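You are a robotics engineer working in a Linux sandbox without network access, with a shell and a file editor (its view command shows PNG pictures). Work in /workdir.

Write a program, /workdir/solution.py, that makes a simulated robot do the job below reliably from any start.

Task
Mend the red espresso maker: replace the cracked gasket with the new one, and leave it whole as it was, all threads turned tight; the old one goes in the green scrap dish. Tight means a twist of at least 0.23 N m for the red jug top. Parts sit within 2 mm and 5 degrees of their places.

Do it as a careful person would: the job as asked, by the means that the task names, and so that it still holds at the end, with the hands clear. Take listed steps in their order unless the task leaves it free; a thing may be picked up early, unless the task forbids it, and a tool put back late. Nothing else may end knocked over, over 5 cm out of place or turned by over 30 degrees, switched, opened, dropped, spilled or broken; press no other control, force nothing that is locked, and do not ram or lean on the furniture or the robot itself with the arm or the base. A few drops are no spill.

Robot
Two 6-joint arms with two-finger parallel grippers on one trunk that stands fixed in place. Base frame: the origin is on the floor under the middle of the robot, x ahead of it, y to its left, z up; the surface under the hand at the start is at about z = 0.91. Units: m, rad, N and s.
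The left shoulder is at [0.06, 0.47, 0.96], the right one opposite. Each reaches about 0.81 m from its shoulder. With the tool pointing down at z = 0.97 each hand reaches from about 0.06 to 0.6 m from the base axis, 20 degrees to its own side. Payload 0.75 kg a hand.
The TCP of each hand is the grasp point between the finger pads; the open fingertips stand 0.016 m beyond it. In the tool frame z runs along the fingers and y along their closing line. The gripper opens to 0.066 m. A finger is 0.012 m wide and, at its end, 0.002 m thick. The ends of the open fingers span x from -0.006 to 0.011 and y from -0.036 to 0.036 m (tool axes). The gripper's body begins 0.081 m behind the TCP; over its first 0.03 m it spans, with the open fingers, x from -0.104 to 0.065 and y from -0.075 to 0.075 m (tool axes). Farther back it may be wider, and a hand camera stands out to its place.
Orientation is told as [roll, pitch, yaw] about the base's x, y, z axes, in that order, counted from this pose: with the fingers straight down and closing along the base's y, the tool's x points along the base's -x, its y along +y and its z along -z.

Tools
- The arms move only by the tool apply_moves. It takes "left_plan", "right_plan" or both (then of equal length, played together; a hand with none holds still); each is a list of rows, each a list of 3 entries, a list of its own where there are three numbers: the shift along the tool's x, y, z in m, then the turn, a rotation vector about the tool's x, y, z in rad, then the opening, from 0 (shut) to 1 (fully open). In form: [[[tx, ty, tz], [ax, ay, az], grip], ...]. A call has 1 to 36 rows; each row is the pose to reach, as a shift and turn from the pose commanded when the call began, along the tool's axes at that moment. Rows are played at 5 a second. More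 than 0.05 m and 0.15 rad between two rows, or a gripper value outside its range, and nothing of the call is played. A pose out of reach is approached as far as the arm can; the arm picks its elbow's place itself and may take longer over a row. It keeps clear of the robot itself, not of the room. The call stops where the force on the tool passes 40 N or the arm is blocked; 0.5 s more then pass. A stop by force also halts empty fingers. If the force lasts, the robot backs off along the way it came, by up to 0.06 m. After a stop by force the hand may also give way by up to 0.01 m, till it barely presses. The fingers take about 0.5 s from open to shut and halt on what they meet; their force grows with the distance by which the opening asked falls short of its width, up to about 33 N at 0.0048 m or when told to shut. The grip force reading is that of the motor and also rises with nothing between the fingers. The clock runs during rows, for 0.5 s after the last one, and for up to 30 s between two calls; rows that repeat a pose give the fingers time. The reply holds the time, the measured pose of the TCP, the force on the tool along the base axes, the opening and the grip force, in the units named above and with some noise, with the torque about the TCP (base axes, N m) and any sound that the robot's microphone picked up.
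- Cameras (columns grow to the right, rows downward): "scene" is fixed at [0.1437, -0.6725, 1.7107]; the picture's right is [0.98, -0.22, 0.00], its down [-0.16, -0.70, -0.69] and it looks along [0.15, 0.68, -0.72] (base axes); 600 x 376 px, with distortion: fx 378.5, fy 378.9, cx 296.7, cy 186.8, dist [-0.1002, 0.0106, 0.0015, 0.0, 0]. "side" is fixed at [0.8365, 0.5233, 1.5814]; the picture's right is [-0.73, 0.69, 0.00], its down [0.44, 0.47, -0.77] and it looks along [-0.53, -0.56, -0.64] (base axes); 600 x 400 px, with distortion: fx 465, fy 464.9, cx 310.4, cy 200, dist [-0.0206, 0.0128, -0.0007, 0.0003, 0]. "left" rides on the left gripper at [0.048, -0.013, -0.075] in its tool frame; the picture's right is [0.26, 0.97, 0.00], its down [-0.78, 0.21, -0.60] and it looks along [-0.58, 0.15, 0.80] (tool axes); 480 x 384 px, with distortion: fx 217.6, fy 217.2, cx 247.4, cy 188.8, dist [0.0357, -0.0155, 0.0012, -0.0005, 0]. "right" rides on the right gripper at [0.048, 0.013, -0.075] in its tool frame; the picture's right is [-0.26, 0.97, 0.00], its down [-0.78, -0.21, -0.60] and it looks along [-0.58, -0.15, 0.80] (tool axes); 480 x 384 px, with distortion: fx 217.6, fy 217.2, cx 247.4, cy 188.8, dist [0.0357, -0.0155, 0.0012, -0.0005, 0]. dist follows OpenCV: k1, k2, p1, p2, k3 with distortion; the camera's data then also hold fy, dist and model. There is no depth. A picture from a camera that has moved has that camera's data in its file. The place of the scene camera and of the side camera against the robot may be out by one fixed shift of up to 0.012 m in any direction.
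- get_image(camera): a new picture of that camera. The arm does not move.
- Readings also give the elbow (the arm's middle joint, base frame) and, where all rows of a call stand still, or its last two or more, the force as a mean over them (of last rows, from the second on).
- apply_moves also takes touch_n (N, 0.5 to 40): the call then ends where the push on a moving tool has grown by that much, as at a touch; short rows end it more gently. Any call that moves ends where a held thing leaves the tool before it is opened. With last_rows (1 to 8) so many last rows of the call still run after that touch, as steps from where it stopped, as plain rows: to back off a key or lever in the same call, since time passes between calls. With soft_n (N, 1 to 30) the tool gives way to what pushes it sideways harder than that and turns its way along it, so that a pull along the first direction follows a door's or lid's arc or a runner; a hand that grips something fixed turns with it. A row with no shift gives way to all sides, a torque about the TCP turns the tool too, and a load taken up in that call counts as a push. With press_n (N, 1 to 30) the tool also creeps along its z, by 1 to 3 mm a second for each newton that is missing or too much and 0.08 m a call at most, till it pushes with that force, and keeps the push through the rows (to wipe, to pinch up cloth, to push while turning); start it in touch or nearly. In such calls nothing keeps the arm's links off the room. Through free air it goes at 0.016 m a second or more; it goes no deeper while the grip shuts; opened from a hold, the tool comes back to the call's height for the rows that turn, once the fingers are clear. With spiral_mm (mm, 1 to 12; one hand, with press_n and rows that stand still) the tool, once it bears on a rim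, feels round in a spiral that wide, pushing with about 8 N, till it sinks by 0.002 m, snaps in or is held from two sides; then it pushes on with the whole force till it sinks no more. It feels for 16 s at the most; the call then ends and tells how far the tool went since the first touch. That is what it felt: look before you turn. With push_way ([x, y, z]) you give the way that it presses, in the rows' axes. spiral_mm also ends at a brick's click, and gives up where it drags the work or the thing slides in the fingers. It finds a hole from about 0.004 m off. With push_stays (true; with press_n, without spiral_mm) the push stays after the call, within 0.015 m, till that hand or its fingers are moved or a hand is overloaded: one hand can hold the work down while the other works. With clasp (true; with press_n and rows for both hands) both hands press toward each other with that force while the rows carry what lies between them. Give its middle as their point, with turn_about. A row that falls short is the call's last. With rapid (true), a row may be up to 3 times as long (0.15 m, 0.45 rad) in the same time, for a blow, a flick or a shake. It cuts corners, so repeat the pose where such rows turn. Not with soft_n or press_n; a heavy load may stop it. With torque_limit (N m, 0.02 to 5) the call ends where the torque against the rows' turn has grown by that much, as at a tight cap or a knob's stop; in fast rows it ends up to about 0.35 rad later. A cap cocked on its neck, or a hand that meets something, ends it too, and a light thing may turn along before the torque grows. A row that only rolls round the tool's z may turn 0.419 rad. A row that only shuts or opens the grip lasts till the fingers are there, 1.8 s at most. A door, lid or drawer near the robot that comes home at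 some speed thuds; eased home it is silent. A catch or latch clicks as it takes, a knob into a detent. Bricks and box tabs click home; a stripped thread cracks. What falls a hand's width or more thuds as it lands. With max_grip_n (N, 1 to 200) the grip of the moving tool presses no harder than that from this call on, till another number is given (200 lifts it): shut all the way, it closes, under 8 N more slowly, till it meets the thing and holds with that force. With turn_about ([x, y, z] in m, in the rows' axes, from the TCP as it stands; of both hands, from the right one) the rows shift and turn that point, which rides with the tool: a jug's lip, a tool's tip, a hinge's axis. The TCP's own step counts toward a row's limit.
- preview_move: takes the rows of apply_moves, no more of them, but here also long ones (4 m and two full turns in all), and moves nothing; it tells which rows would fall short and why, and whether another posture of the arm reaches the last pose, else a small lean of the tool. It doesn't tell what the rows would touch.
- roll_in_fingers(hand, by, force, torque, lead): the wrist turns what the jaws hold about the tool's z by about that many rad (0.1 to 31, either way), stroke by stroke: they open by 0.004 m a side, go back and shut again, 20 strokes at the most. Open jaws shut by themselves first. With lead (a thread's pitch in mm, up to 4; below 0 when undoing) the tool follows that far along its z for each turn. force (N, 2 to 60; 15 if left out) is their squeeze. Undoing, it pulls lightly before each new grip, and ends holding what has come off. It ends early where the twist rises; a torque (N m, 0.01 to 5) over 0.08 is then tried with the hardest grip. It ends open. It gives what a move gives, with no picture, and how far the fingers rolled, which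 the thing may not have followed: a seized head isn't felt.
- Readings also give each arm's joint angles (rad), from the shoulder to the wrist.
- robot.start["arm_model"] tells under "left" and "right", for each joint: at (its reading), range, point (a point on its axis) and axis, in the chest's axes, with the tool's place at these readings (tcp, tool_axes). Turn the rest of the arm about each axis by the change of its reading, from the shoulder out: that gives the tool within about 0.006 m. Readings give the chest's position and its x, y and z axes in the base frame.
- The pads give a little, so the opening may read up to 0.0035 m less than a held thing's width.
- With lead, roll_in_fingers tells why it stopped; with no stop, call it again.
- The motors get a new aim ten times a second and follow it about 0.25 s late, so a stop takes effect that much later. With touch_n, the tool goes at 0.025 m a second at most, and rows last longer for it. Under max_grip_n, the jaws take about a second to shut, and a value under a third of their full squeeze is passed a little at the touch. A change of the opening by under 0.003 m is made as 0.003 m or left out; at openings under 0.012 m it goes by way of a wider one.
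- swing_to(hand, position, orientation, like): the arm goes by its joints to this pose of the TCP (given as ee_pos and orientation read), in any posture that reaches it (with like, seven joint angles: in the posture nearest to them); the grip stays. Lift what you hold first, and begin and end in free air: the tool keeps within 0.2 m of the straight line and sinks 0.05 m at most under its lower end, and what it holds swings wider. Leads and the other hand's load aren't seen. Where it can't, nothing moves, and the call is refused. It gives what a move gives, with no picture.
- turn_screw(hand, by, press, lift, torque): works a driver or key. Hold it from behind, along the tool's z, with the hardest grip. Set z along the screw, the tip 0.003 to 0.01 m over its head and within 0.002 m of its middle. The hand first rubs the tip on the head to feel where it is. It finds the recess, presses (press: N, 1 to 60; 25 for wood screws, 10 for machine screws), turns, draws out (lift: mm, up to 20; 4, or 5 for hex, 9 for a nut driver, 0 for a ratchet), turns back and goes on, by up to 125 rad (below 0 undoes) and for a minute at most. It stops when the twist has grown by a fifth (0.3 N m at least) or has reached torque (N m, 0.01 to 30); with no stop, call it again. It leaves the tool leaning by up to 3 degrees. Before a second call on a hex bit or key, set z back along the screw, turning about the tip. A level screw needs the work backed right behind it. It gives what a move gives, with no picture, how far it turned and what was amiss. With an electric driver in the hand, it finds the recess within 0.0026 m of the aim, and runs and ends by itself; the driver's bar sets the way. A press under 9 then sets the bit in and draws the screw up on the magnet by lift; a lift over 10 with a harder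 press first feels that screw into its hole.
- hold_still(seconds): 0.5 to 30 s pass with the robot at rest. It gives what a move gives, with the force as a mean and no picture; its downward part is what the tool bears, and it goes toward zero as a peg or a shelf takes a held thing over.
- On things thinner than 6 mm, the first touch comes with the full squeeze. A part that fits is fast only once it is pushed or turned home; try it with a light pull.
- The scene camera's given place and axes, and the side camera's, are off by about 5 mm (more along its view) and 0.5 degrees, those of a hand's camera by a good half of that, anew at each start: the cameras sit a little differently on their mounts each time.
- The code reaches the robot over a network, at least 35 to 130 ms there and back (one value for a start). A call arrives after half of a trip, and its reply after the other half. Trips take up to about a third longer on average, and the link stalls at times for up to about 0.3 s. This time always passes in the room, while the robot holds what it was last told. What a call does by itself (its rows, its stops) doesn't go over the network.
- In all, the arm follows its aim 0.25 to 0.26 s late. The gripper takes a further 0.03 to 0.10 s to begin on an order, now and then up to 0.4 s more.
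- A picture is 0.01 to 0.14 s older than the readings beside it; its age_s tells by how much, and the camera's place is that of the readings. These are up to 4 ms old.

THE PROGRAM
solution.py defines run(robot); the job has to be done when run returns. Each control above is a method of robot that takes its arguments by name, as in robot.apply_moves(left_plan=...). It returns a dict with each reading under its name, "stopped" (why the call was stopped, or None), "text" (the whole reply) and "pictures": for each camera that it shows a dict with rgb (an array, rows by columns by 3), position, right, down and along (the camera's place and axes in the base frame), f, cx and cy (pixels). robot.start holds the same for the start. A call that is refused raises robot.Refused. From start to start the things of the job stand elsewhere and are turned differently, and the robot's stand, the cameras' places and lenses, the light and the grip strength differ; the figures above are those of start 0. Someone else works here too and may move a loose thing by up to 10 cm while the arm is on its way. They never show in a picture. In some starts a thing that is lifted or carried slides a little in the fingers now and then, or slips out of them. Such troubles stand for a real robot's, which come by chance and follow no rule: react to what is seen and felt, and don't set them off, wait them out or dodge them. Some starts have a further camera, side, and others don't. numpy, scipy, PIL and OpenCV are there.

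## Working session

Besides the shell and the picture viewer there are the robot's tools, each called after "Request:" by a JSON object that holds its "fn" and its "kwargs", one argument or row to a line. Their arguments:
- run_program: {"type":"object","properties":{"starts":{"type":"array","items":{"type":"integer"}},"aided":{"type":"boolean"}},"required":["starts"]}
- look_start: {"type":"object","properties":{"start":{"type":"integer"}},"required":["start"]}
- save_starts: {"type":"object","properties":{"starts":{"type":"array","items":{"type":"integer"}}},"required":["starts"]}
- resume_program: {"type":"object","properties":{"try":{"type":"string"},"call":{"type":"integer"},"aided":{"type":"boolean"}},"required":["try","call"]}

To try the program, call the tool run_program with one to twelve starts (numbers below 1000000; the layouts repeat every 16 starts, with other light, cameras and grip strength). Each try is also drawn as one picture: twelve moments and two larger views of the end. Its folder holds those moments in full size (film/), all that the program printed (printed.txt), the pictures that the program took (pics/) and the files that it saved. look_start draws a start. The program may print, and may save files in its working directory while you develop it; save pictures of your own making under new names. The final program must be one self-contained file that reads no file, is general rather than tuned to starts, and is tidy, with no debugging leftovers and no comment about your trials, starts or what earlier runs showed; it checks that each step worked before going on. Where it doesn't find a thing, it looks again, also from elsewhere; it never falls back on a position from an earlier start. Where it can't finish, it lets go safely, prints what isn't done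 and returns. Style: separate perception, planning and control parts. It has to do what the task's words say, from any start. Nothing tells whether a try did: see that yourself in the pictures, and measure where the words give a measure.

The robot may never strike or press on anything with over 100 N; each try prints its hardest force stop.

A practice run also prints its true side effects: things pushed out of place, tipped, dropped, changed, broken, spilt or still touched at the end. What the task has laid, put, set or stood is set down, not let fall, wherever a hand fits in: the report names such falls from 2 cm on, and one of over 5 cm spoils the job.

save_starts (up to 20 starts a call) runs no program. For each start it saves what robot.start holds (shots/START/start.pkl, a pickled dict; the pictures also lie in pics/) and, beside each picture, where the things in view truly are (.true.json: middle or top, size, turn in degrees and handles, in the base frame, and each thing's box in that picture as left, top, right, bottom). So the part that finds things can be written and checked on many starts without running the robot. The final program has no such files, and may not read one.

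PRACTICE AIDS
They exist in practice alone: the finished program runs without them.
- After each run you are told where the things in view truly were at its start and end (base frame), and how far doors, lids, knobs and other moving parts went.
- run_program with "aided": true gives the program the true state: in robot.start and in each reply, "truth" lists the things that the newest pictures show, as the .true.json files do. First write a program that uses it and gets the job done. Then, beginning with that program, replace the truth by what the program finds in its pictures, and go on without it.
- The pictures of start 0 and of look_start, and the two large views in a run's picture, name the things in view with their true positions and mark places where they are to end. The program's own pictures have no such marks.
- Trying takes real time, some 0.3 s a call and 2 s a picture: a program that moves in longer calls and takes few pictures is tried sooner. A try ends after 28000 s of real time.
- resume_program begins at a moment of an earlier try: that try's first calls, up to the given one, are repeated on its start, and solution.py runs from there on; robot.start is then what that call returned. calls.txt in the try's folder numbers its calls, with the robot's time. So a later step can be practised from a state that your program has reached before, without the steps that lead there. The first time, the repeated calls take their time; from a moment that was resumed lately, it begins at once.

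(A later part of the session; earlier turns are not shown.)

```bash
cd /workdir; cat src/a_geometry.py src/b_counter.py
```

```text
"""Replaces the gasket of the red espresso maker.

Perception: the hand cameras are located against a map of the counter's speckles, and models of the things are fitted
to their pictures. Planning: grips, carries and the two-handed setup are chosen from the arms' kinematics. Control: each
step moves, looks whether it worked, and takes its work up again after a setback.
"""

import math
from collections import namedtuple
from contextlib import contextmanager, suppress

import cv2
import numpy as np
from scipy.ndimage import map_coordinates
from scipy.optimize import least_squares
from scipy.spatial.transform import Rotation

HANDS = ("left", "right")
UP = np.array([0.0, 0.0, 1.0])
COUNTER = 0.91
FULL_OPENING = 0.066
TOOL_DOWN = np.diag([-1.0, 1.0, -1.0])


class Trouble(Exception):
    """A step did not work and could not be made good."""


class Setback(Trouble):
    """A step did not work, but may be tried again."""


class Missing(Setback):
    def __init__(self, name):
        super().__init__(f"the {name} is not where it was")
        self.name = name


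# ----------------------------------------------------------------------------
# Geometry
# ----------------------------------------------------------------------------

def turn(vector):
    return cv2.Rodrigues(np.asarray(vector, float))[0]


def turn_of(matrix):
    return Rotation.from_matrix(matrix).as_rotvec()


def squared_up(matrix):
    u, _, vt = np.linalg.svd(matrix)
    return u @ vt


def unit(vector):
    return vector / np.maximum(np.linalg.norm(vector, axis=-1, keepdims=True), 1e-12)


def norm(vector):
    return float(np.linalg.norm(vector))


def wrapped(angle):
    return (angle + math.pi) % (2 * math.pi) - math.pi


def heading(angle):
    return np.array([math.cos(angle), math.sin(angle), 0.0])


def bearing(vector):
    return math.atan2(vector[1], vector[0])


def tool_axes(roll, pitch, yaw):
    return Rotation.from_euler("xyz", [roll, pitch, yaw]).as_matrix() @ TOOL_DOWN


def circle(radius, height, count=72):
    angle = np.linspace(0, 2 * math.pi, count, endpoint=False)
    return np.c_[radius * np.cos(angle), radius * np.sin(angle), np.full(count, height)]


def disc(radius):
    return cv2.getStructuringElement(cv2.MORPH_ELLIPSE, (2 * radius + 1, 2 * radius + 1))


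class Pose:
    """A place p and axes R (as columns)."""

    def __init__(self, p, R=None):
        self.p = np.array(p, float)
        self.R = np.eye(3) if R is None else np.array(R, float)

    def __matmul__(self, other):
        return Pose(self.p + self.R @ other.p, self.R @ other.R)

    def inverse(self):
        return Pose(-self.R.T @ self.p, self.R.T)

    def outward(self, points):
        return np.asarray(points) @ self.R.T + self.p

    def inward(self, points):
        return (np.asarray(points) - self.p) @ self.R

    def shifted(self, shift):
        return Pose(self.p + shift, self.R)

    def nudged(self, step):
        return Pose(self.p + step[:3], turn(step[3:]) @ self.R)

    def step_to(self, other):
        return np.r_[other.p - self.p, turn_of(other.R @ self.R.T)]

    def swung(self, centre, vector):
        r = turn(vector)
        return Pose(centre + r @ (self.p - centre), r @ self.R)

    def spun(self, angle):
        return Pose(self.p, self.R @ turn(UP * angle))

    @property
    def height(self):
        return float(self.p[2] - COUNTER)

    @property
    def yaw(self):
        return bearing(self.R[:, 0])

    @property
    def tilt(self):
        return math.acos(min(1.0, self.R[2, 2]))


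def upright(x, y, height=0.0, yaw=0.0):
    return Pose([x, y, COUNTER + height], turn(UP * yaw))


def levelled(pose):
    return upright(pose.p[0], pose.p[1], pose.height, pose.yaw)


def between(first, last, stride, twist):
    """Poses along the straight way from the first to the last, which is among them."""
    step = first.step_to(last)
    count = max(1, math.ceil(max(norm(step[:3]) / stride, norm(step[3:]) / twist)))
    return [first.nudged(step * k / count) for k in range(1, count + 1)]


def apart(first, second):
    """The distance between two poses, seen from above."""
    return norm((first.p - second.p)[:2])


# ----------------------------------------------------------------------------
# Perception: pictures, and where they were taken from
# ----------------------------------------------------------------------------

MAP_ORIGIN = np.array([0.22, -0.50])
MAP_SHAPE = (1140, 660)
MAP_STEP = 0.001
MAP_X, MAP_Y = np.meshgrid((MAP_ORIGIN[0] + MAP_STEP * np.arange(MAP_SHAPE[1])).astype(np.float32),
                           (MAP_ORIGIN[1] + MAP_STEP * np.arange(MAP_SHAPE[0])).astype(np.float32))


class View:
    """A picture with its lens and the best known pose of its camera."""

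    def __init__(self, camera, picture):
        self.camera = camera
        self.rgb = np.asarray(picture["rgb"])[..., :3]
        self.height, self.width = self.rgb.shape[:2]
        self.focal = (float(picture["f"]), float(picture.get("fy", picture["f"])))
        self.centre = (float(picture["cx"]), float(picture["cy"]))
        self.distortion = [float(k) for k in picture.get("dist", [0] * 5)]
        self.told = Pose(picture["position"],
                         squared_up(np.array([picture["right"], picture["down"], picture["along"]]).T))
        self.pose = self.told
        self.located = False
        self.smooth = cv2.GaussianBlur(self.rgb.astype(np.float32), (0, 0), 0.6)
        self.light = self.smooth.mean(2)
        self.level, self.tint = self._counter_colour()
        self.colour = self.smooth / (self.level * np.exp(self.tint))

    def _counter_colour(self):
        """Brightness and colour cast, taken from the bare counter."""
        spots = np.stack([MAP_X[200:1050:4, 80:430:4], MAP_Y[200:1050:4, 80:430:4]], -1).reshape(-1, 2)
        spots = np.c_[spots, np.full(len(spots), COUNTER)]
        pixels = self.project(spots)[self.shows(spots)].astype(int)
        rgb = self.smooth[pixels[:, 1], pixels[:, 0]] if len(pixels) > 50 else self.smooth[::4, ::4].reshape(-1, 3)
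        light = rgb.mean(1) + 1
        cast = np.log((rgb + 1) / light[:, None])
        bare = (light > 0.6 * np.percentile(light, 85)) & (np.abs(cast).max(1) < 0.3)
        if bare.sum() < 20:
            bare[:] = True
        return float(np.median(light[bare])), np.median(cast[bare], 0).astype(np.float32)

    def pixels(self, local):
        depth = np.maximum(local[..., 2], 1e-4)
        x = np.clip(local[..., 0] / depth, -1.7, 1.7)
        y = np.clip(local[..., 1] / depth, -1.7, 1.7)
        k1, k2, p1, p2, k3 = self.distortion
        r2 = x * x + y * y
        gain = 1 + r2 * (k1 + r2 * (k2 + r2 * k3))
        u = x * gain + 2 * p1 * x * y + p2 * (r2 + 2 * x * x)
        v = y * gain + p1 * (r2 + 2 * y * y) + 2 * p2 * x * y
        return np.stack([u * self.focal[0] + self.centre[0], v * self.focal[1] + self.centre[1]], -1)

    def project(self, points):
        return self.pixels(self.pose.inward(points))

    def inside(self, pixels, margin=2):
        return ((pixels[..., 0] > margin) & (pixels[..., 0] < self.width - 1 - margin)
                & (pixels[..., 1] > margin) & (pixels[..., 1] < self.height - 1 - margin))

    def shows(self, points):
        local = self.pose.inward(points)
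        return (np.hypot(local[..., 0], local[..., 1]) < 1.6 * local[..., 2]) & self.inside(self.pixels(local))

    def rays(self, pixels):
        pixels = np.asarray(pixels, float)
        lens = np.array([[self.focal[0], 0, self.centre[0]], [0, self.focal[1], self.centre[1]], [0, 0, 1]])
        flat = cv2.undistortPoints(pixels.reshape(-1, 1, 2), lens, np.array(self.distortion)).reshape(pixels.shape)
        return np.concatenate([flat, np.ones(flat.shape[:-1] + (1,))], -1) @ self.pose.R.T

    def at_height(self, pixels, height):
        rays = self.rays(pixels)
        return self.pose.p + rays * ((COUNTER + height - self.pose.p[2]) / rays[..., 2:])

    def sample(self, image, points):
        pixels = self.project(points)
        return map_coordinates(image, [pixels[..., 1], pixels[..., 0]], order=1, mode="nearest")

    def bare_counter(self):
        """Mask of what has the counter's colour, its small speckles included."""
        colour = cv2.GaussianBlur(self.colour, (0, 0), 0.8) + 0.06
        light = colour.mean(2)
        tinted = np.abs(np.log(colour / light[..., None])).max(2) > 0.17
        dark = light < 0.5
        large = cv2.morphologyEx((tinted | dark).astype(np.uint8), cv2.MORPH_OPEN, disc(5))
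        bright = cv2.morphologyEx((tinted & ~dark).astype(np.uint8), cv2.MORPH_OPEN, disc(1))
        return ((cv2.dilate(large, disc(3)) | cv2.dilate(bright, disc(2))) == 0).astype(np.uint8)

    def speckles(self, blur=1.0):
        """The counter's pattern as seen from straight above: pattern, where it is valid, size of a pixel there."""
        p, R = self.pose.p.astype(np.float32), self.pose.R.astype(np.float32)
        x, y, drop = MAP_X - p[0], MAP_Y - p[1], np.float32(max(p[2] - COUNTER, 0.005))
        local = np.stack([x * R[0, k] + y * R[1, k] - drop * R[2, k] for k in range(3)], -1)
        pixels = self.pixels(local)
        u, v = np.ascontiguousarray(pixels[..., 0]), np.ascontiguousarray(pixels[..., 1])
        depth = np.maximum(local[..., 2], 1e-3)
        size = np.sqrt(depth ** 3 / drop) / self.focal[0] * ((x * x + y * y) / drop ** 2 + 1) ** 0.125
        valid = (self.inside(pixels) & (np.hypot(local[..., 0], local[..., 1]) < 1.6 * local[..., 2]) & (size < 0.006)
                 & (cv2.remap(self.bare_counter(), u, v, cv2.INTER_NEAREST) > 0)).astype(np.float32)
        grey = cv2.remap(np.log(self.light + 0.1 * self.level), u, v, cv2.INTER_CUBIC)
        ground = cv2.GaussianBlur(grey * valid, (0, 0), 6) / (cv2.GaussianBlur(valid, (0, 0), 6) + 1e-3)
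        return cv2.GaussianBlur((grey - ground) * valid, (0, 0), blur) * valid, valid, size


def blobs(mask, least):
    """The connected parts of a mask with so many pixels or more, the largest first."""
    count, labels, stats, _ = cv2.connectedComponentsWithStats(mask.astype(np.uint8))
    order = sorted(range(1, count), key=lambda k: -stats[k, cv2.CC_STAT_AREA])
    return [labels == k for k in order if stats[k, cv2.CC_STAT_AREA] >= least]


def match_speckles(known, seen, reach, half=16, stride=16, least=0.55):
    """Finds patches of one top view in another; gives their places on the counter in both."""
    side = 2 * half + 1
    usable = ((cv2.blur(seen[1], (side, side)) > 0.85) & (cv2.blur(known[1], (side, side)) > 0.6)
              & (cv2.blur(seen[0] ** 2, (side, side)) > 0.015 ** 2))
    padded, pairs = np.pad(known[0], reach), []
    for y, x in np.argwhere(usable[half:-half:stride, half:-half:stride]) * stride + half:
        score = cv2.matchTemplate(padded[y - half:y + half + 2 * reach + 1, x - half:x + half + 2 * reach + 1],
                                  seen[0][y - half:y + half + 1, x - half:x + half + 1], cv2.TM_CCOEFF_NORMED)
        _, best, _, (i, j) = cv2.minMaxLoc(score)
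        if best > least and 0 < i < 2 * reach and 0 < j < 2 * reach:
            dx = 0.5 * (score[j, i + 1] - score[j, i - 1]) / (2 * best - score[j, i + 1] - score[j, i - 1] + 1e-9)
            dy = 0.5 * (score[j + 1, i] - score[j - 1, i]) / (2 * best - score[j + 1, i] - score[j - 1, i] + 1e-9)
            pairs.append((x + i - reach + dx, y + j - reach + dy, x, y))
    pairs = np.array(pairs).reshape(-1, 4)
    return MAP_ORIGIN + MAP_STEP * pairs[:, :2], MAP_ORIGIN + MAP_STEP * pairs[:, 2:]


def consistent(first, second, tolerance):
    """Keeps the matches that fit one plane."""
    if len(first) >= 10:
        found, keep = cv2.findHomography(second * 1000, first * 1000, cv2.RANSAC, tolerance * 1000, maxIters=3000)
        if found is not None and keep.sum() >= 10:
            return first[keep.ravel() > 0], second[keep.ravel() > 0]
    return first[:0], second[:0]


def on_counter(places):
    return np.c_[places, np.full(len(places), COUNTER)]


def counter_hits(pose, local_rays):
    rays = local_rays @ pose.R.T
    return pose.p[:2] + rays[:, :2] * ((COUNTER - pose.p[2]) / rays[:, 2:])


class CounterMap:
    """A picture of the counter's speckles, made in this run, against which each camera is located."""

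    # Stages of a search: reach and half the patch's side in map steps, tolerance in m, blur.
    WIDEST = ((110, 26, 0.005, 2.0), (20, 20, 0.003, 1.4), (4, 16, 0.0012, 1.0))
    WIDE = ((45, 22, 0.004, 1.5), (10, 18, 0.002, 1.2), (4, 16, 0.0012, 1.0))
    NARROW = ((12, 16, 0.002, 1.0), (4, 14, 0.001, 0.8))

    def __init__(self):
        self.views = []
        self._clear()

    def _clear(self):
        self.total = np.zeros(MAP_SHAPE, np.float32)
        self.weight = np.zeros(MAP_SHAPE, np.float32)

    def _paint(self, view):
        pattern, valid, size = view.speckles(0.7)
        weight = cv2.erode(valid, disc(2)) / (np.maximum(size, 0.0009) * 1000) ** 4
        self.total += pattern * weight
        self.weight += weight
        self.picture = (self.total / (self.weight + 1e-9), (self.weight > 0).astype(np.float32))

    def _repaint(self):
        self._clear()
        for view in self.views:
            self._paint(view)

    def add(self, view):
        view.located = True
        self.views.append(view)
        self._paint(view)

    def locate(self, view, wide=False):
        """Corrects the view's pose; tells whether that worked."""
        guess = view.pose
        for stages in ([self.WIDEST, self.WIDE] if wide else [self.NARROW, self.WIDE]):
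            for reach, half, tolerance, blur in stages:
                known, seen = match_speckles(self.picture, view.speckles(blur), reach, half, half - 2)
                tried = len(known)
                known, seen = consistent(known, seen, tolerance)
                if not len(known):
                    break
                rays = view.pose.inward(on_counter(seen))
                fit = least_squares(
                    lambda step: np.r_[(counter_hits(guess.nudged(step), rays) - known).ravel() / (0.4 * tolerance),
                                       step / np.repeat([0.015, 0.06], 3)],
                    guess.step_to(view.pose), loss="soft_l1", x_scale=np.repeat([0.01, 0.03], 3))
                view.pose = guess.nudged(fit.x)
            if len(known) >= max(25, 0.45 * tried) and norm(view.pose.p - guess.p) < (0.08 if wide else 0.03):
                view.located = True
                return True
            view.pose = guess
        return False

    def adjust(self):
        """Adjusts the poses of all the map's views together, which also levels the map."""
        views = self.views
        tops = [view.speckles() for view in views]
        links = []
        for i in range(len(views)):
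            for j in range(i):
                first, second = consistent(*match_speckles(tops[i], tops[j], 5, 16, 24, 0.6), 0.0012)
                if len(first):
                    column, row = ((second - MAP_ORIGIN) / MAP_STEP).round().astype(int).T
                    spread = 0.0001 + 0.15 * np.hypot(tops[i][2][row, column], tops[j][2][row, column])
                    links.append((i, j, views[i].pose.inward(on_counter(first)),
                                  views[j].pose.inward(on_counter(second)), spread[:, None]))
        trust = np.array([np.repeat([0.012, 0.06] if view.camera in HANDS else [0.008, 0.01], 3) for view in views])

        def misfit(steps):
            steps = steps.reshape(-1, 6)
            poses = [view.told.nudged(step) for view, step in zip(views, steps)]
            parts = [(steps / trust).ravel()]
            for i, j, first, second, spread in links:
                size = ((poses[i].p[2] + poses[j].p[2] - 2 * COUNTER)
                        / (views[i].pose.p[2] + views[j].pose.p[2] - 2 * COUNTER))
                parts.append(((counter_hits(poses[i], first) - counter_hits(poses[j], second)) / spread / size).ravel())
            return np.concatenate(parts)

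        fit = least_squares(misfit, np.concatenate([view.told.step_to(view.pose) for view in views]),
                            loss="soft_l1", x_scale=np.tile(np.repeat([0.01, 0.03], 3), len(views)), max_nfev=12)
        for view, step in zip(views, fit.x.reshape(-1, 6)):
            view.pose = view.told.nudged(step)
        self._repaint()

    def rescale(self, centre, factor):
        for view in self.views:
            view.pose = Pose(centre + factor * (view.pose.p - centre), view.pose.R)
        self._repaint()

    def bare(self):
        """Mask of the map where nothing stands: views from different places show the same speckles there, or it is a
        small patch amid those which some view shows speckled."""
        tops, best = [view.speckles(1.5)[:2] for view in self.views], np.zeros(MAP_SHAPE, np.float32)
        for i, (first, first_valid) in enumerate(tops):
            for second, second_valid in tops[:i]:
                both = first_valid * second_valid
                share, product, one, two = (cv2.blur(image * both, (21, 21))
                                            for image in (both, first * second, first ** 2, second ** 2))
                likeness = product / np.sqrt((one.clip(0) + 1e-5) * (two.clip(0) + 1e-5))
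                best = np.maximum(best, likeness * both * (share > 0.6))
        bare = cv2.morphologyEx((best > 0.75).astype(np.uint8), cv2.MORPH_OPEN, disc(4))
        bare = cv2.morphologyEx(bare, cv2.MORPH_CLOSE, disc(10))
        speckled = np.any([valid * cv2.blur(pattern ** 2, (21, 21)) > 0.012 ** 2 for pattern, valid in tops], 0)
        for patch in blobs(bare == 0, 1):
            if patch.sum() * MAP_STEP ** 2 < 0.015 and speckled[patch].mean() > 0.85:
                bare[patch] = 1
        return bare


def strongest_fall(image, pixels, normals, reach, gap=1.0):
    """Along each normal, the place where the image falls most: offset, size of the fall, values before and after."""
    offsets = np.arange(-reach - gap, reach + gap + 0.01, 0.25)
    line = pixels[:, None] + offsets[None, :, None] * normals[:, None]
    values = map_coordinates(image, [line[..., 1], line[..., 0]], order=1, mode="nearest")
    span = int(round(8 * gap))
    fall = values[:, :-span] - values[:, span:]
    offsets = offsets[span // 2:-span // 2]
    best = (fall * (1 - 0.4 * (offsets / reach) ** 2)).argmax(1)
    rows = np.arange(len(pixels))
    peak = fall[rows, best]
    weight = np.maximum(fall - 0.6 * peak[:, None], 0) * (np.abs(offsets - offsets[best][:, None]) < 1.6)
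    found = (weight * offsets).sum(1) / (weight.sum(1) + 1e-9)
    return found, peak, values[rows, best], values[rows, best + span]


# Straight edges of a finger in tool axes, y counted outward from its tip's inner face: from, to, samples.
FINGER_EDGES = (((0.00937, 0.00045, 0.01717), (0.01621, 0.01637, -0.018), np.linspace(0.08, 1, 16)),
                ((-0.00052, 0.0, 0.01604), (0.00937, 0.00045, 0.01717), np.linspace(0.2, 0.8, 5)),
                ((-0.02361, 0.00634, -0.048), (-0.00052, 0.0, 0.01604), np.linspace(0, 0.93, 16)))


def fit_mount(nominal, views):
    """The hand camera's true pose in tool axes, from the fingers' outlines in its own pictures."""
    def outline(view):
        points, ways, sides = [], [], []
        for side in (-1, 1):
            for first, last, shares in FINGER_EDGES:
                first, last = ((np.array(end) + [0, view.opening / 2, 0]) * [1, side, 1] for end in (first, last))
                points += [first + share * (last - first) for share in shares]
                ways += [unit(last - first)] * len(shares)
                sides += [side] * len(shares)
        return np.array(points), np.array(ways), np.array(sides)[:, None]

    step = np.zeros(6)
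    for reach in (25, 25, 12, 6, 4, 3):
        mount, marks = nominal.nudged(step), []
        for view in views:
            points, ways, sides = outline(view)
            pixels = view.pixels(mount.inward(points))
            along = unit(view.pixels(mount.inward(points + 1e-4 * ways)) - pixels)
            normals = np.c_[along[:, 1], -along[:, 0]] * sides
            light = view.colour.max(2)
            offset = strongest_fall(-np.log(light + 0.15), pixels, normals, reach)[0]
            pixels = pixels + offset[:, None] * normals
            offset, _, inner, outer = strongest_fall(-light, pixels, normals, 1.5)
            good = view.inside(pixels, 3) & (outer < 1.5 * inner - 0.08)
            marks.append((view, points[good], (pixels + offset[:, None] * normals)[good], normals[good]))

        def misfit(step):
            mount = nominal.nudged(step)
            parts = [((view.pixels(mount.inward(points)) - pixels) * normals).sum(1) / 0.5
                     for view, points, pixels, normals in marks]
            return np.concatenate(parts + [step / np.repeat([0.003, 0.004], 3)])

        fit = least_squares(misfit, step, loss="cauchy", f_scale=max(1.5, reach / 4), x_scale=0.003)
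        step = fit.x
    good = int((np.abs(fit.fun[:-6]) < 1.5).sum())
    return nominal.nudged(step) if good >= 30 * len(views) else None
```

```bash
cd /workdir; cat src/c_things.py
```

```text
# ----------------------------------------------------------------------------
# Perception: the things of the job
# ----------------------------------------------------------------------------

# The espresso maker's measures. The jug's frame lies where the boiler's foot is while the two are screwed together,
# with x toward the handle.
RED_PROFILE = [(0.0293 + 0.0077 * share, 0.0705 + 0.0605 * share) for share in np.linspace(0, 1, 13)] + [
    (0.0260, 0.1358), (0.0150, 0.1398)]
KNOB_HEIGHT, COLLAR_HEIGHT = 0.1525, 0.049
HANDLE_LINE = np.array([[0.044, 0, 0.122], [0.050, 0, 0.122], [0.056, 0, 0.120], [0.061, 0, 0.115],
                        [0.063, 0, 0.108], [0.063, 0, 0.100], [0.063, 0, 0.092], [0.063, 0, 0.084]])
SPOUT_LINE = np.array([[-0.039, 0, 0.128], [-0.042, 0, 0.128], [-0.044, 0, 0.129], [-0.039, 0, 0.123]])
JUG_FIT = 0.5
# A fallen jug's frame lies on the counter under its knob, with x away from its collar. This is the jug's pose in it.
ON_ITS_SIDE = Pose(UP * 0.0385, turn([0, math.radians(86), 0])) @ Pose(-UP * KNOB_HEIGHT)


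def purity(view, channel, least_light=0.0):
    """By how much one of red, green and blue outweighs the two others."""
    colour = view.colour
    return (colour[..., channel] - np.delete(colour, channel, 2).max(2)) / (colour.sum(2).clip(least_light) + 0.25)


def redness(view):
    return purity(view, 0)


def pixels_of(mask):
    return np.argwhere(mask)[:, ::-1].astype(float)


def in_work_area(place):
    return 0.2 < place[0] < 0.72 and -0.5 < place[1] < 0.62


def silhouette(view, pose, profile):
    """Outline of a convex turned shape: its points in the shape's frame, their pixels and outward normals."""
    points = np.vstack([circle(radius, height, 96) for radius, height in profile])
    local = view.pose.inward(pose.outward(points))
    if local[:, 2].min() < 0.01:
        return points[:0], np.zeros((0, 2)), np.zeros((0, 2))
    flat = (local[:, :2] / local[:, 2:] * 200).astype(np.float32)
    corners = points[cv2.convexHull(flat, returnPoints=False).ravel()]
    corners = np.vstack([corners, corners[:1]])
    way = np.r_[0, np.cumsum(np.linalg.norm(np.diff(view.project(pose.outward(corners)), axis=0), axis=1))]
    marks = np.linspace(0, way[-1], 110, endpoint=False)
    points = np.stack([np.interp(marks, way, corners[:, k]) for k in range(3)], 1)
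    pixels = view.project(pose.outward(points))
    along = unit(np.roll(pixels, -1, 0) - np.roll(pixels, 1, 0))
    normals = np.c_[along[:, 1], -along[:, 0]]
    return points, pixels, normals * np.sign(((pixels - pixels.mean(0)) * normals).sum())


def fit_edges(view, guess, spread, find_edges, reaches, free_size=False, pivot=None):
    """Fits a thing's pose to edges. find_edges(view, pose, size, reach) gives model points, the pixels where their
    edges were found, the edges' normals and how many were sought. Gives pose, size and the share that fits."""
    spread = np.r_[np.maximum(spread, 1e-6), 0.03 if free_size else 1e-6]
    step, share = np.zeros(7), 0.0

    def moved(step):
        return guess.swung(guess.p if pivot is None else pivot, step[3:6]).shifted(step[:3])

    for reach in reaches:
        points, pixels, normals, sought = find_edges(view, moved(step), 1 + step[6], reach)
        if len(points) < 12:
            return guess, 1.0, 0.0

        def misfit(scaled):
            shown = view.project(moved(scaled * spread).outward(points * (1 + scaled[6] * spread[6])))
            return np.r_[((shown - pixels) * normals).sum(1) / 0.6, scaled]

        def loss(squares):
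            width = np.r_[np.full(len(points), max(1.0, reach / 3) ** 2), np.full(7, 1e6)]
            damping = 1 / (1 + squares / width)
            return np.array([-width * np.log(damping), damping, -damping ** 2 / width])

        fit = least_squares(misfit, step / spread, loss=loss, max_nfev=20)
        step, share = fit.x * spread, (np.abs(fit.fun[:-7]) < 2.0).sum() / sought
    return moved(step), 1 + step[6], float(share)


def jug_edges(view, pose, size, reach):
    points, pixels, normals = silhouette(view, pose, np.array(RED_PROFILE) * size)
    if not len(points):
        return points, pixels, normals, 0
    image = purity(view, 0, 1.3)
    if reach > 5:
        image = 2 * np.clip(image - 0.02, 0, 0.1)
    knob = view.pose.inward(pose.outward(UP * KNOB_HEIGHT))
    hidden = (view.sample(finger_mask(view), pose.outward(points)) > 0) | (points[:, 2] < 0.076)
    hidden |= np.linalg.norm(unit(view.pose.inward(pose.outward(points))) - unit(knob), axis=1) < 0.009 / norm(knob)
    offset, fall, inner, outer = strongest_fall(image, pixels, normals, reach, 1.5)
    pixels = pixels + offset[:, None] * normals
    sought = view.inside(pixels, 3) & ~hidden
    good = sought & (fall > 0.05) & (outer < 0.6 * inner)
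    return points[good] / size, pixels[good], 0.6 * normals[good], max(int(sought.sum()), 40)


def red_patches(view, height):
    """Where the large red patches of a picture lie, if they are at this height; and their areas in pixels."""
    mask = cv2.morphologyEx((redness(view) > 0.17).astype(np.uint8), cv2.MORPH_CLOSE, disc(2))
    for blob in blobs(mask, 40)[:3]:
        middle = pixels_of(blob).mean(0)
        if view.rays(middle)[2] * (COUNTER + height - view.pose.p[2]) > 0 and in_work_area(view.at_height(middle, height)):
            yield view.at_height(middle, height), blob.sum()


def covers(view, jug, area):
    """Whether the jug at this pose would about cover an area of the picture."""
    outline = silhouette(view, jug, RED_PROFILE)[1]
    return len(outline) > 0 and 0.25 < area / cv2.contourArea(outline.astype(np.float32)) < 1.8


def spot_jug(view, lift=0.0):
    """Rough place of the upright jug from the red patch in one picture, or None."""
    guesses = ((upright(place[0], place[1], lift), area) for place, area in red_patches(view, 0.108 + lift))
    return next((jug for jug, area in guesses if covers(view, jug, area)), None)


def handle_yaw(view, pose):
    """The turn of the jug about its own axis that best puts its handle on a dark band and its spout on red."""
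    angles = np.radians(np.arange(0, 360, 2.0))
    score = 0.15 * (np.cos(angles) > 0.99)
    across = np.array([[0, -0.003, 0], [0, 0, 0], [0, 0.003, 0]])
    handle = (HANDLE_LINE[:, None] + across).reshape(-1, 3)
    body = np.zeros(view.light.shape, np.uint8)
    cv2.fillConvexPoly(body, silhouette(view, pose, RED_PROFILE)[1].round().astype(np.int32), 1)
    red = np.clip(redness(view) / 0.2, 0, 1)
    dark = np.clip((0.65 - view.colour.max(2)) / 0.3, 0, 1) * (1 - red) * np.clip(1 - blueness(view), 0, 1)
    distance = norm(pose.outward([0, 0, 0.11]) - view.pose.p)
    broad = cv2.morphologyEx(dark, cv2.MORPH_OPEN, disc(math.ceil(0.011 * view.focal[0] / distance)))
    signs = ((handle, dark - 0.5 - 0.5 * broad, False), (SPOUT_LINE, 0.6 * (red - 0.5), True))
    fingers = finger_mask(view)
    for k, angle in enumerate(angles):
        for line, image, like_body in signs:
            points = pose.spun(angle).outward(line)
            behind = np.linalg.norm(points - view.pose.p, axis=1) > distance
            hidden = (view.sample(fingers, points) > 0) | (view.sample(body, points) > 0) & (behind | like_body)
            score[k] += (view.sample(image, points) * (view.shows(points) & ~hidden)).mean()
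    score = np.convolve(np.r_[score[-2:], score, score[:2]], np.ones(5) / 5, "valid")
    return pose.spun(angles[score.argmax()])


def fit_upright_jug(view, guess):
    """The upright jug at about the height of the guess, near it or else wherever the view shows it; and its fit."""
    best = (None, 0.0)
    for rough in filter(None, (guess, spot_jug(view, guess.height if guess else 0.0))):
        if best[1] < 0.6:
            jug, _, share = fit_edges(view, Pose(rough.p, (guess or rough).R), [0.01, 0.01, 0.002, 0, 0, 0], jug_edges,
                                      (25, 15, 8, 4, 3))
            best = max(best, (jug, share), key=lambda fit: fit[1])
    return best


def find_jug(view, guess):
    jug, share = fit_upright_jug(view, guess)
    return handle_yaw(view, jug) if share > JUG_FIT else None


def fit_fallen_jug(view, guess=None):
    """The jug on its side, near the guess or else wherever the view shows it; and its fit."""
    guesses = [guess] if guess else [
        rough for place, area in red_patches(view, 0.035) for yaw in np.radians(np.arange(0, 360, 30))
        for rough in [upright(*(place + 0.048 * heading(yaw))[:2], 0, yaw)] if covers(view, rough @ ON_ITS_SIDE, area)]
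    best = (None, 0.0)
    for rough in guesses:
        jug, _, share = fit_edges(view, rough @ ON_ITS_SIDE, [0.01, 0.01, 0.001, 0, 0, 0.3], jug_edges, (25, 15, 8, 4, 3),
                                  pivot=rough.outward([-0.048, 0, 0]))
        best = max(best, (jug @ ON_ITS_SIDE.inverse(), share), key=lambda fit: fit[1])
    return best


def finger_mask(view):
    """Where a hand's own fingers may stand in its picture."""
    mask = np.zeros(view.light.shape, np.uint8)
    if view.camera in HANDS:
        corners = np.array([[0.0105, 0.0, 0.018], [-0.0015, -0.0005, 0.017], [-0.0285, 0.007, -0.060],
                            [0.0175, 0.0165, -0.018], [0.0245, 0.001, -0.035], [0.0245, 0.030, -0.035],
                            [0.0245, 0.003, -0.060], [0.0245, 0.030, -0.060]])
        for side in (-1, 1):
            local = view.mount.inward((corners + [0, view.opening / 2, 0]) * [1, side, 1])
            flat = local[:, :2] / np.maximum(local[:, 2:], 0.005) * view.focal + view.centre
            cv2.fillConvexPoly(mask, cv2.convexHull(flat.round().astype(np.int32)), 1)
        mask = cv2.dilate(mask, disc(2))
    return mask


# The filter plate and the funnel's floor have rings of holes. The plate's frame lies in its perforated floor.
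HOLES = np.vstack([circle(ring, 0.0, 6 * ring) for ring in range(1, 6)])
PLATE_SPACING, FUNNEL_SPACING = 0.00383, 0.00362
FUNNEL_FLOOR, LIP_HEIGHT, LIP_RADIUS = 0.036, 0.061, 0.021


def plane_view(view, image, pose, half, step):
    """The image as it would look on the xy plane of a pose; rows run along its y."""
    x, y = np.meshgrid(*[np.arange(-round(half / step), round(half / step) + 1) * step] * 2)
    points = pose.outward(np.stack([x, y, np.zeros_like(x)], -1))
    pixels = view.project(points).astype(np.float32)
    flat = cv2.remap(image, pixels[..., 0], pixels[..., 1], cv2.INTER_CUBIC, borderMode=cv2.BORDER_REPLICATE)
    return flat, view.shows(points) & (cv2.remap(finger_mask(view), pixels[..., 0], pixels[..., 1], 0) == 0)


def hole_pattern(view, pose, half, step):
    grey, valid = plane_view(view, np.log(view.rgb.mean(2).astype(np.float32) + 0.1 * view.level), pose, half, step)
    dark = cv2.GaussianBlur(grey, (0, 0), 0.0013 / step) - cv2.GaussianBlur(grey, (0, 0), 0.0004 / step)
    return np.clip(dark, -0.05, 0.12) * valid, valid


def spot_holes(view, guess, reach, spacing, sizes):
    """The rough pose of the rings of holes, in about the plane of the guess, and how well they match there."""
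    step = 0.0005
    pattern = hole_pattern(view, guess, reach + 0.022, step)[0]
    energy = np.sqrt(cv2.blur(pattern ** 2, (70, 70))[44:-44, 44:-44].clip(0) + 0.01 ** 2) * 70
    best = (guess, 0.0)
    for size in sizes:
        for yaw in np.radians(np.arange(0, 60, 4.0)):
            stencil = np.zeros((89, 89), np.float32)
            for hole in HOLES @ turn(UP * yaw).T * spacing * size / step + 44:
                cv2.circle(stencil, (int(hole[0] * 16), int(hole[1] * 16)), 14, 1.0, -1, cv2.LINE_8, 4)
            stencil = cv2.GaussianBlur(stencil, (0, 0), 1.0) - cv2.GaussianBlur(stencil, (0, 0), 2.6)
            _, score, _, corner = cv2.minMaxLoc(cv2.matchTemplate(pattern, stencil / norm(stencil), cv2.TM_CCORR) / energy)
            if score > best[1]:
                place = guess.outward(np.r_[(np.array(corner) + 44 - len(pattern) // 2) * step, 0])
                best = (Pose(view.pose.p + (place - view.pose.p) / size, guess.R @ turn(UP * yaw)), score)
    return best


def hole_edges(view, pose, holes, least):
    """Where the holes are seen, each given twice: for its column and for its row."""
    step = 0.00025
    pattern, valid = hole_pattern(view, pose, 0.024, step)
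    places = holes[:, :2]
    window = np.stack(np.mgrid[-6:7, -6:7], -1).reshape(-1, 2) * step
    window = window[np.linalg.norm(window, axis=1) < 0.0016]
    sought = map_coordinates(valid.astype(np.uint8), places.T[::-1] / step + len(pattern) // 2, order=0) > 0
    for _ in range(3):
        around = (places[:, None] + window) / step + len(pattern) // 2
        weight = np.maximum(map_coordinates(pattern, [around[..., 1], around[..., 0]], order=1), 0) ** 2
        places = places + weight @ window / (weight.sum(1, keepdims=True) + 1e-9)
    good = sought & (weight.max(1) > 0.015 ** 2)
    pixels = view.project(pose.outward(np.c_[places, np.zeros(len(places))][good]))
    return (np.repeat(holes[good], 2, 0), np.repeat(pixels, 2, 0), np.tile(2 * np.eye(2), (good.sum(), 1)),
            2 * max(int(sought.sum()), least))


def find_plate(view, guess, reach):
    """The filter plate's full pose, or None."""
    def edges(view, pose, size, reach):
        return hole_edges(view, pose, HOLES * PLATE_SPACING, 45)

    pose, score = spot_holes(view, guess, reach, PLATE_SPACING, (0.96, 1.0, 1.04))
    if score < 0.35:
        return None
    pose, _, share = fit_edges(view, pose, np.repeat([0.005, 0.15], 3), edges, (3, 3, 3))
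    return pose if share > 0.6 else None


def find_funnel(view, boiler, reach):
    """The open boiler's pose, by the holes that are seen through its funnel's mouth; or None."""
    def edges(view, pose, size, reach):
        holes, eye = HOLES * FUNNEL_SPACING, pose.inward(view.pose.p)
        crossings = holes + (eye - holes) * (LIP_HEIGHT - FUNNEL_FLOOR) / eye[2]
        return hole_edges(view, pose, holes[np.linalg.norm(crossings[:, :2], axis=1) < LIP_RADIUS - 0.0015], 25)

    pose, score = spot_holes(view, boiler.shifted(UP * FUNNEL_FLOOR), reach, FUNNEL_SPACING, (1.0,))
    if score < 0.2:
        return None
    pose, _, share = fit_edges(view, pose, [0.003, 0.003, 0, 0, 0, 0.1], edges, (3, 3))
    return upright(pose.p[0], pose.p[1], 0, boiler.yaw) if share > 0.6 else None


# A gasket's frame lies in its upper face. Its rims, as the camera sees them: radius, height, and whether the wall at
# that rim faces the camera.
RING_OUTER, RING_INNER, RING_THICKNESS = 0.0285, 0.0230, 0.0035
RING_RIMS = ((RING_OUTER, 0.0, False), (RING_OUTER, -RING_THICKNESS, True), (RING_INNER, 0.0, False), (0.0237, 0.0, True))
ASKEW, RING_FIT = 0.06, 0.55


def brownness(view):
    return 2 * (view.colour[..., 0] - view.colour[..., 2])


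def whiteness(view):
    return view.colour.min(2)


def spot_ring(view, image, guess, reach):
    """A gasket's rough pose in the plane of the guess: a ring that stands out in the image nearly all round."""
    step, half = 0.001, 36
    flat, valid = plane_view(view, image, guess, reach + half * step, step)
    flat, valid = cv2.GaussianBlur(flat, (0, 0), 0.8), valid.astype(np.float32)
    size = len(flat) - 2 * half

    def at(source, radius, angle):
        x, y = (half + round(radius / step * along) for along in heading(angle)[:2])
        return source[y:y + size, x:x + size]

    total, count = np.zeros((size, size), np.float32), np.zeros((size, size), np.float32)
    for angle in np.linspace(0, 2 * math.pi, 48, endpoint=False):
        inner, middle, outer = (at(flat, radius, angle) for radius in (0.019, 0.0257, 0.0325))
        shown = at(valid, 0.019, angle) * at(valid, 0.0325, angle)
        total += shown * np.clip((middle - np.maximum(inner, outer)) / 0.15, -1, 1)
        count += shown
    _, score, _, corner = cv2.minMaxLoc(cv2.GaussianBlur(total / np.maximum(count, 30), (0, 0), 0.8))
    place = guess.outward(np.r_[(np.array(corner) - size // 2) * step, 0])
    return Pose(place, guess.R) if score > 0.3 else None


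def rim_edges(view, image, pose, rim, reach):
    radius, height, facing = rim
    points = circle(radius, height, 90)
    walls = unit(points * [1, 1, 0]) * (1 if radius == RING_OUTER else -1)
    chosen = ((walls * unit(pose.inward(view.pose.p) - points)).sum(1) > 0) == facing
    points, walls = points[chosen], walls[chosen]
    pixels = view.project(pose.outward(points))
    along = unit(view.project(pose.outward(points + 1e-4 * np.cross(UP, walls))) - pixels)
    normals = np.c_[along[:, 1], -along[:, 0]]
    normals *= np.sign(((view.project(pose.outward(points + 1e-4 * walls)) - pixels) * normals).sum(1))[:, None]
    offset, fall = strongest_fall(image, pixels, normals, reach, 1.25)[:2]
    pixels = pixels + offset[:, None] * normals
    sought = view.inside(pixels, 3) & (view.sample(finger_mask(view), pose.outward(points)) == 0)
    good = sought & (fall > 0.06)
    return points[good], pixels[good], normals[good], int(sought.sum())


def fit_ring(view, shade, guess, spread, reaches, pivot=None):
    """A gasket's pose close to the guess, and the share of its rims that fit. shade gives the image in which it stands out."""
    images = [shade(view)] * 3 + [view.light / view.level]

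    def edges(view, pose, size, reach):
        rims = [rim_edges(view, image, pose, rim, reach) for image, rim in zip(images, RING_RIMS)]
        points, pixels, normals, sought = zip(*rims)
        return np.vstack(points), np.vstack(pixels), np.vstack(normals), max(sum(sought), 80)

    pose, _, share = fit_edges(view, guess, spread, edges, reaches, pivot=pivot)
    return pose, share


def find_ring(view, shade, guess, reach):
    """A gasket's pose within reach of the guess, or None. Low down it counts as level unless it is clearly askew."""
    rough = spot_ring(view, shade(view), guess, reach)
    if rough is None:
        return None
    first = max(2.5, 0.003 * view.focal[0] / norm(rough.p - view.pose.p))
    askew, askew_share = fit_ring(view, shade, rough, [0.005, 0.005, 0.005, 0.15, 0.15, 0], (first, first, 2.5, 2))
    level, level_share = max((fit_ring(view, shade, levelled(start), [0.005, 0.005, 0.003, 0, 0, 0], (2.5, 2.5, 2))
                              for start in (rough, askew)), key=lambda fit: fit[1])
    if askew.tilt > ASKEW and askew_share > max(RING_FIT, level_share + (0.06 if askew.height < 0.05 else -0.05)):
        return askew
    return level if level_share > RING_FIT else None


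def greenness(view):
    return purity(view, 1) / 0.03 - 0.7


def blueness(view):
    """High for a true blue, and not for teal."""
    red, green, blue = np.moveaxis(view.colour, 2, 0)
    return np.minimum(blue - green, 2 * blue - 3 * green + red) / (view.colour.sum(2) + 0.25) / 0.04 - 1


# Coloured blocks: colour, length, width, height.
BLOCKS = {"dish": (greenness, 0.110, 0.100, 0.018), "box": (blueness, 0.085, 0.038, 0.020)}


def find_block(views, name):
    """The pose of the green dish or the blue box, anywhere on the counter; None if it isn't seen."""
    shade, length, width, height = BLOCKS[name]
    step, plane = 0.003, upright(0.45, 0.05, 0.7 * height)
    votes = 0.0
    for view in views:
        share = np.clip(shade(view), 0, 1)
        votes = votes + np.stack([np.multiply(*plane_view(view, image.astype(np.float32), plane, 0.6, step))
                                  for image in (share, view.bare_counter() * (1 - share))])
    x, y = np.meshgrid(*[np.arange(-32, 33) * step] * 2)
    coloured, bare = votes / np.maximum(votes.sum(0), 1)
    best = (0.4, None)
    for yaw in np.radians(np.arange(0, 180, 6)):
        along, across = x * math.cos(yaw) + y * math.sin(yaw), y * math.cos(yaw) - x * math.sin(yaw)
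        beyond = np.maximum(np.abs(along) - length / 2, np.abs(across) - width / 2)
        inner, rim = ((part / part.sum()).astype(np.float32) for part in (beyond < 0, (beyond > 0.002) & (beyond < 0.015)))
        score = cv2.filter2D(coloured, -1, inner - rim) - 0.5 * cv2.filter2D(bare, -1, inner)
        score[:, round((0.6 + 0.72 - plane.p[0]) / step):] = 0
        _, value, _, corner = cv2.minMaxLoc(score)
        if value > best[0]:
            best = (value, upright(*(plane.p[:2] + np.array(corner) * step - 0.6), 0, yaw))
    return best[1]


# The boiler's frame lies in its foot, with x where the handle points when the jug is tight. The valve is on its y.
VALVE = np.array([0.0, 0.035, 0.025])


def valve_yaw(view, boiler):
    """The boiler turned so that its brass valve is where the view shows it, or None."""
    colour = view.colour
    brass = (colour[..., :2].min(2) - colour[..., 2]) / (colour.sum(2) + 0.25) * (finger_mask(view) == 0)
    angles = np.radians(np.arange(0, 360, 0.5))
    patch = VALVE + np.array([[x, y, z] for x in (-0.002, 0, 0.002) for y in (-0.001, 0.001) for z in (-0.002, 0, 0.002)])
    points = boiler.outward(np.array([patch @ turn(UP * angle).T for angle in angles]))
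    facing = np.cos(angles + boiler.yaw + math.pi / 2 - bearing(view.pose.p - boiler.p)) > 0.3
    score = (view.sample(brass, points) * view.shows(points)).mean(1) * facing
    if score.max() < 0.03:
        return None
    offsets = wrapped(angles - angles[score.argmax()])
    weight = np.maximum(score - 0.5 * score.max(), 0) * (np.abs(offsets) < 0.25)
    return boiler.spun(angles[score.argmax()] + weight @ offsets / weight.sum())


def stays_behind(before, after, boiler):
    """Whether the boiler's foot looks the same in two views from the side."""
    toward = bearing(before.pose.p - boiler.p)
    wall = np.array([[boiler.p + (0.0385 - 0.15 * height) * heading(toward + angle) + UP * height
                      for angle in np.linspace(-1.3, 1.3, 40)] for height in np.arange(-0.008, 0.036, 0.001)])
    wall = wall[:, np.all(before.sample(finger_mask(before), wall) == 0, 0)]

    def pattern(view):
        light = view.sample(np.log(view.light + 0.1 * view.level), wall)
        return unit((light - light.mean(0)).ravel())

    say("likeness", float(pattern(before) @ pattern(after)))
    return pattern(before) @ pattern(after) > 0.85
```

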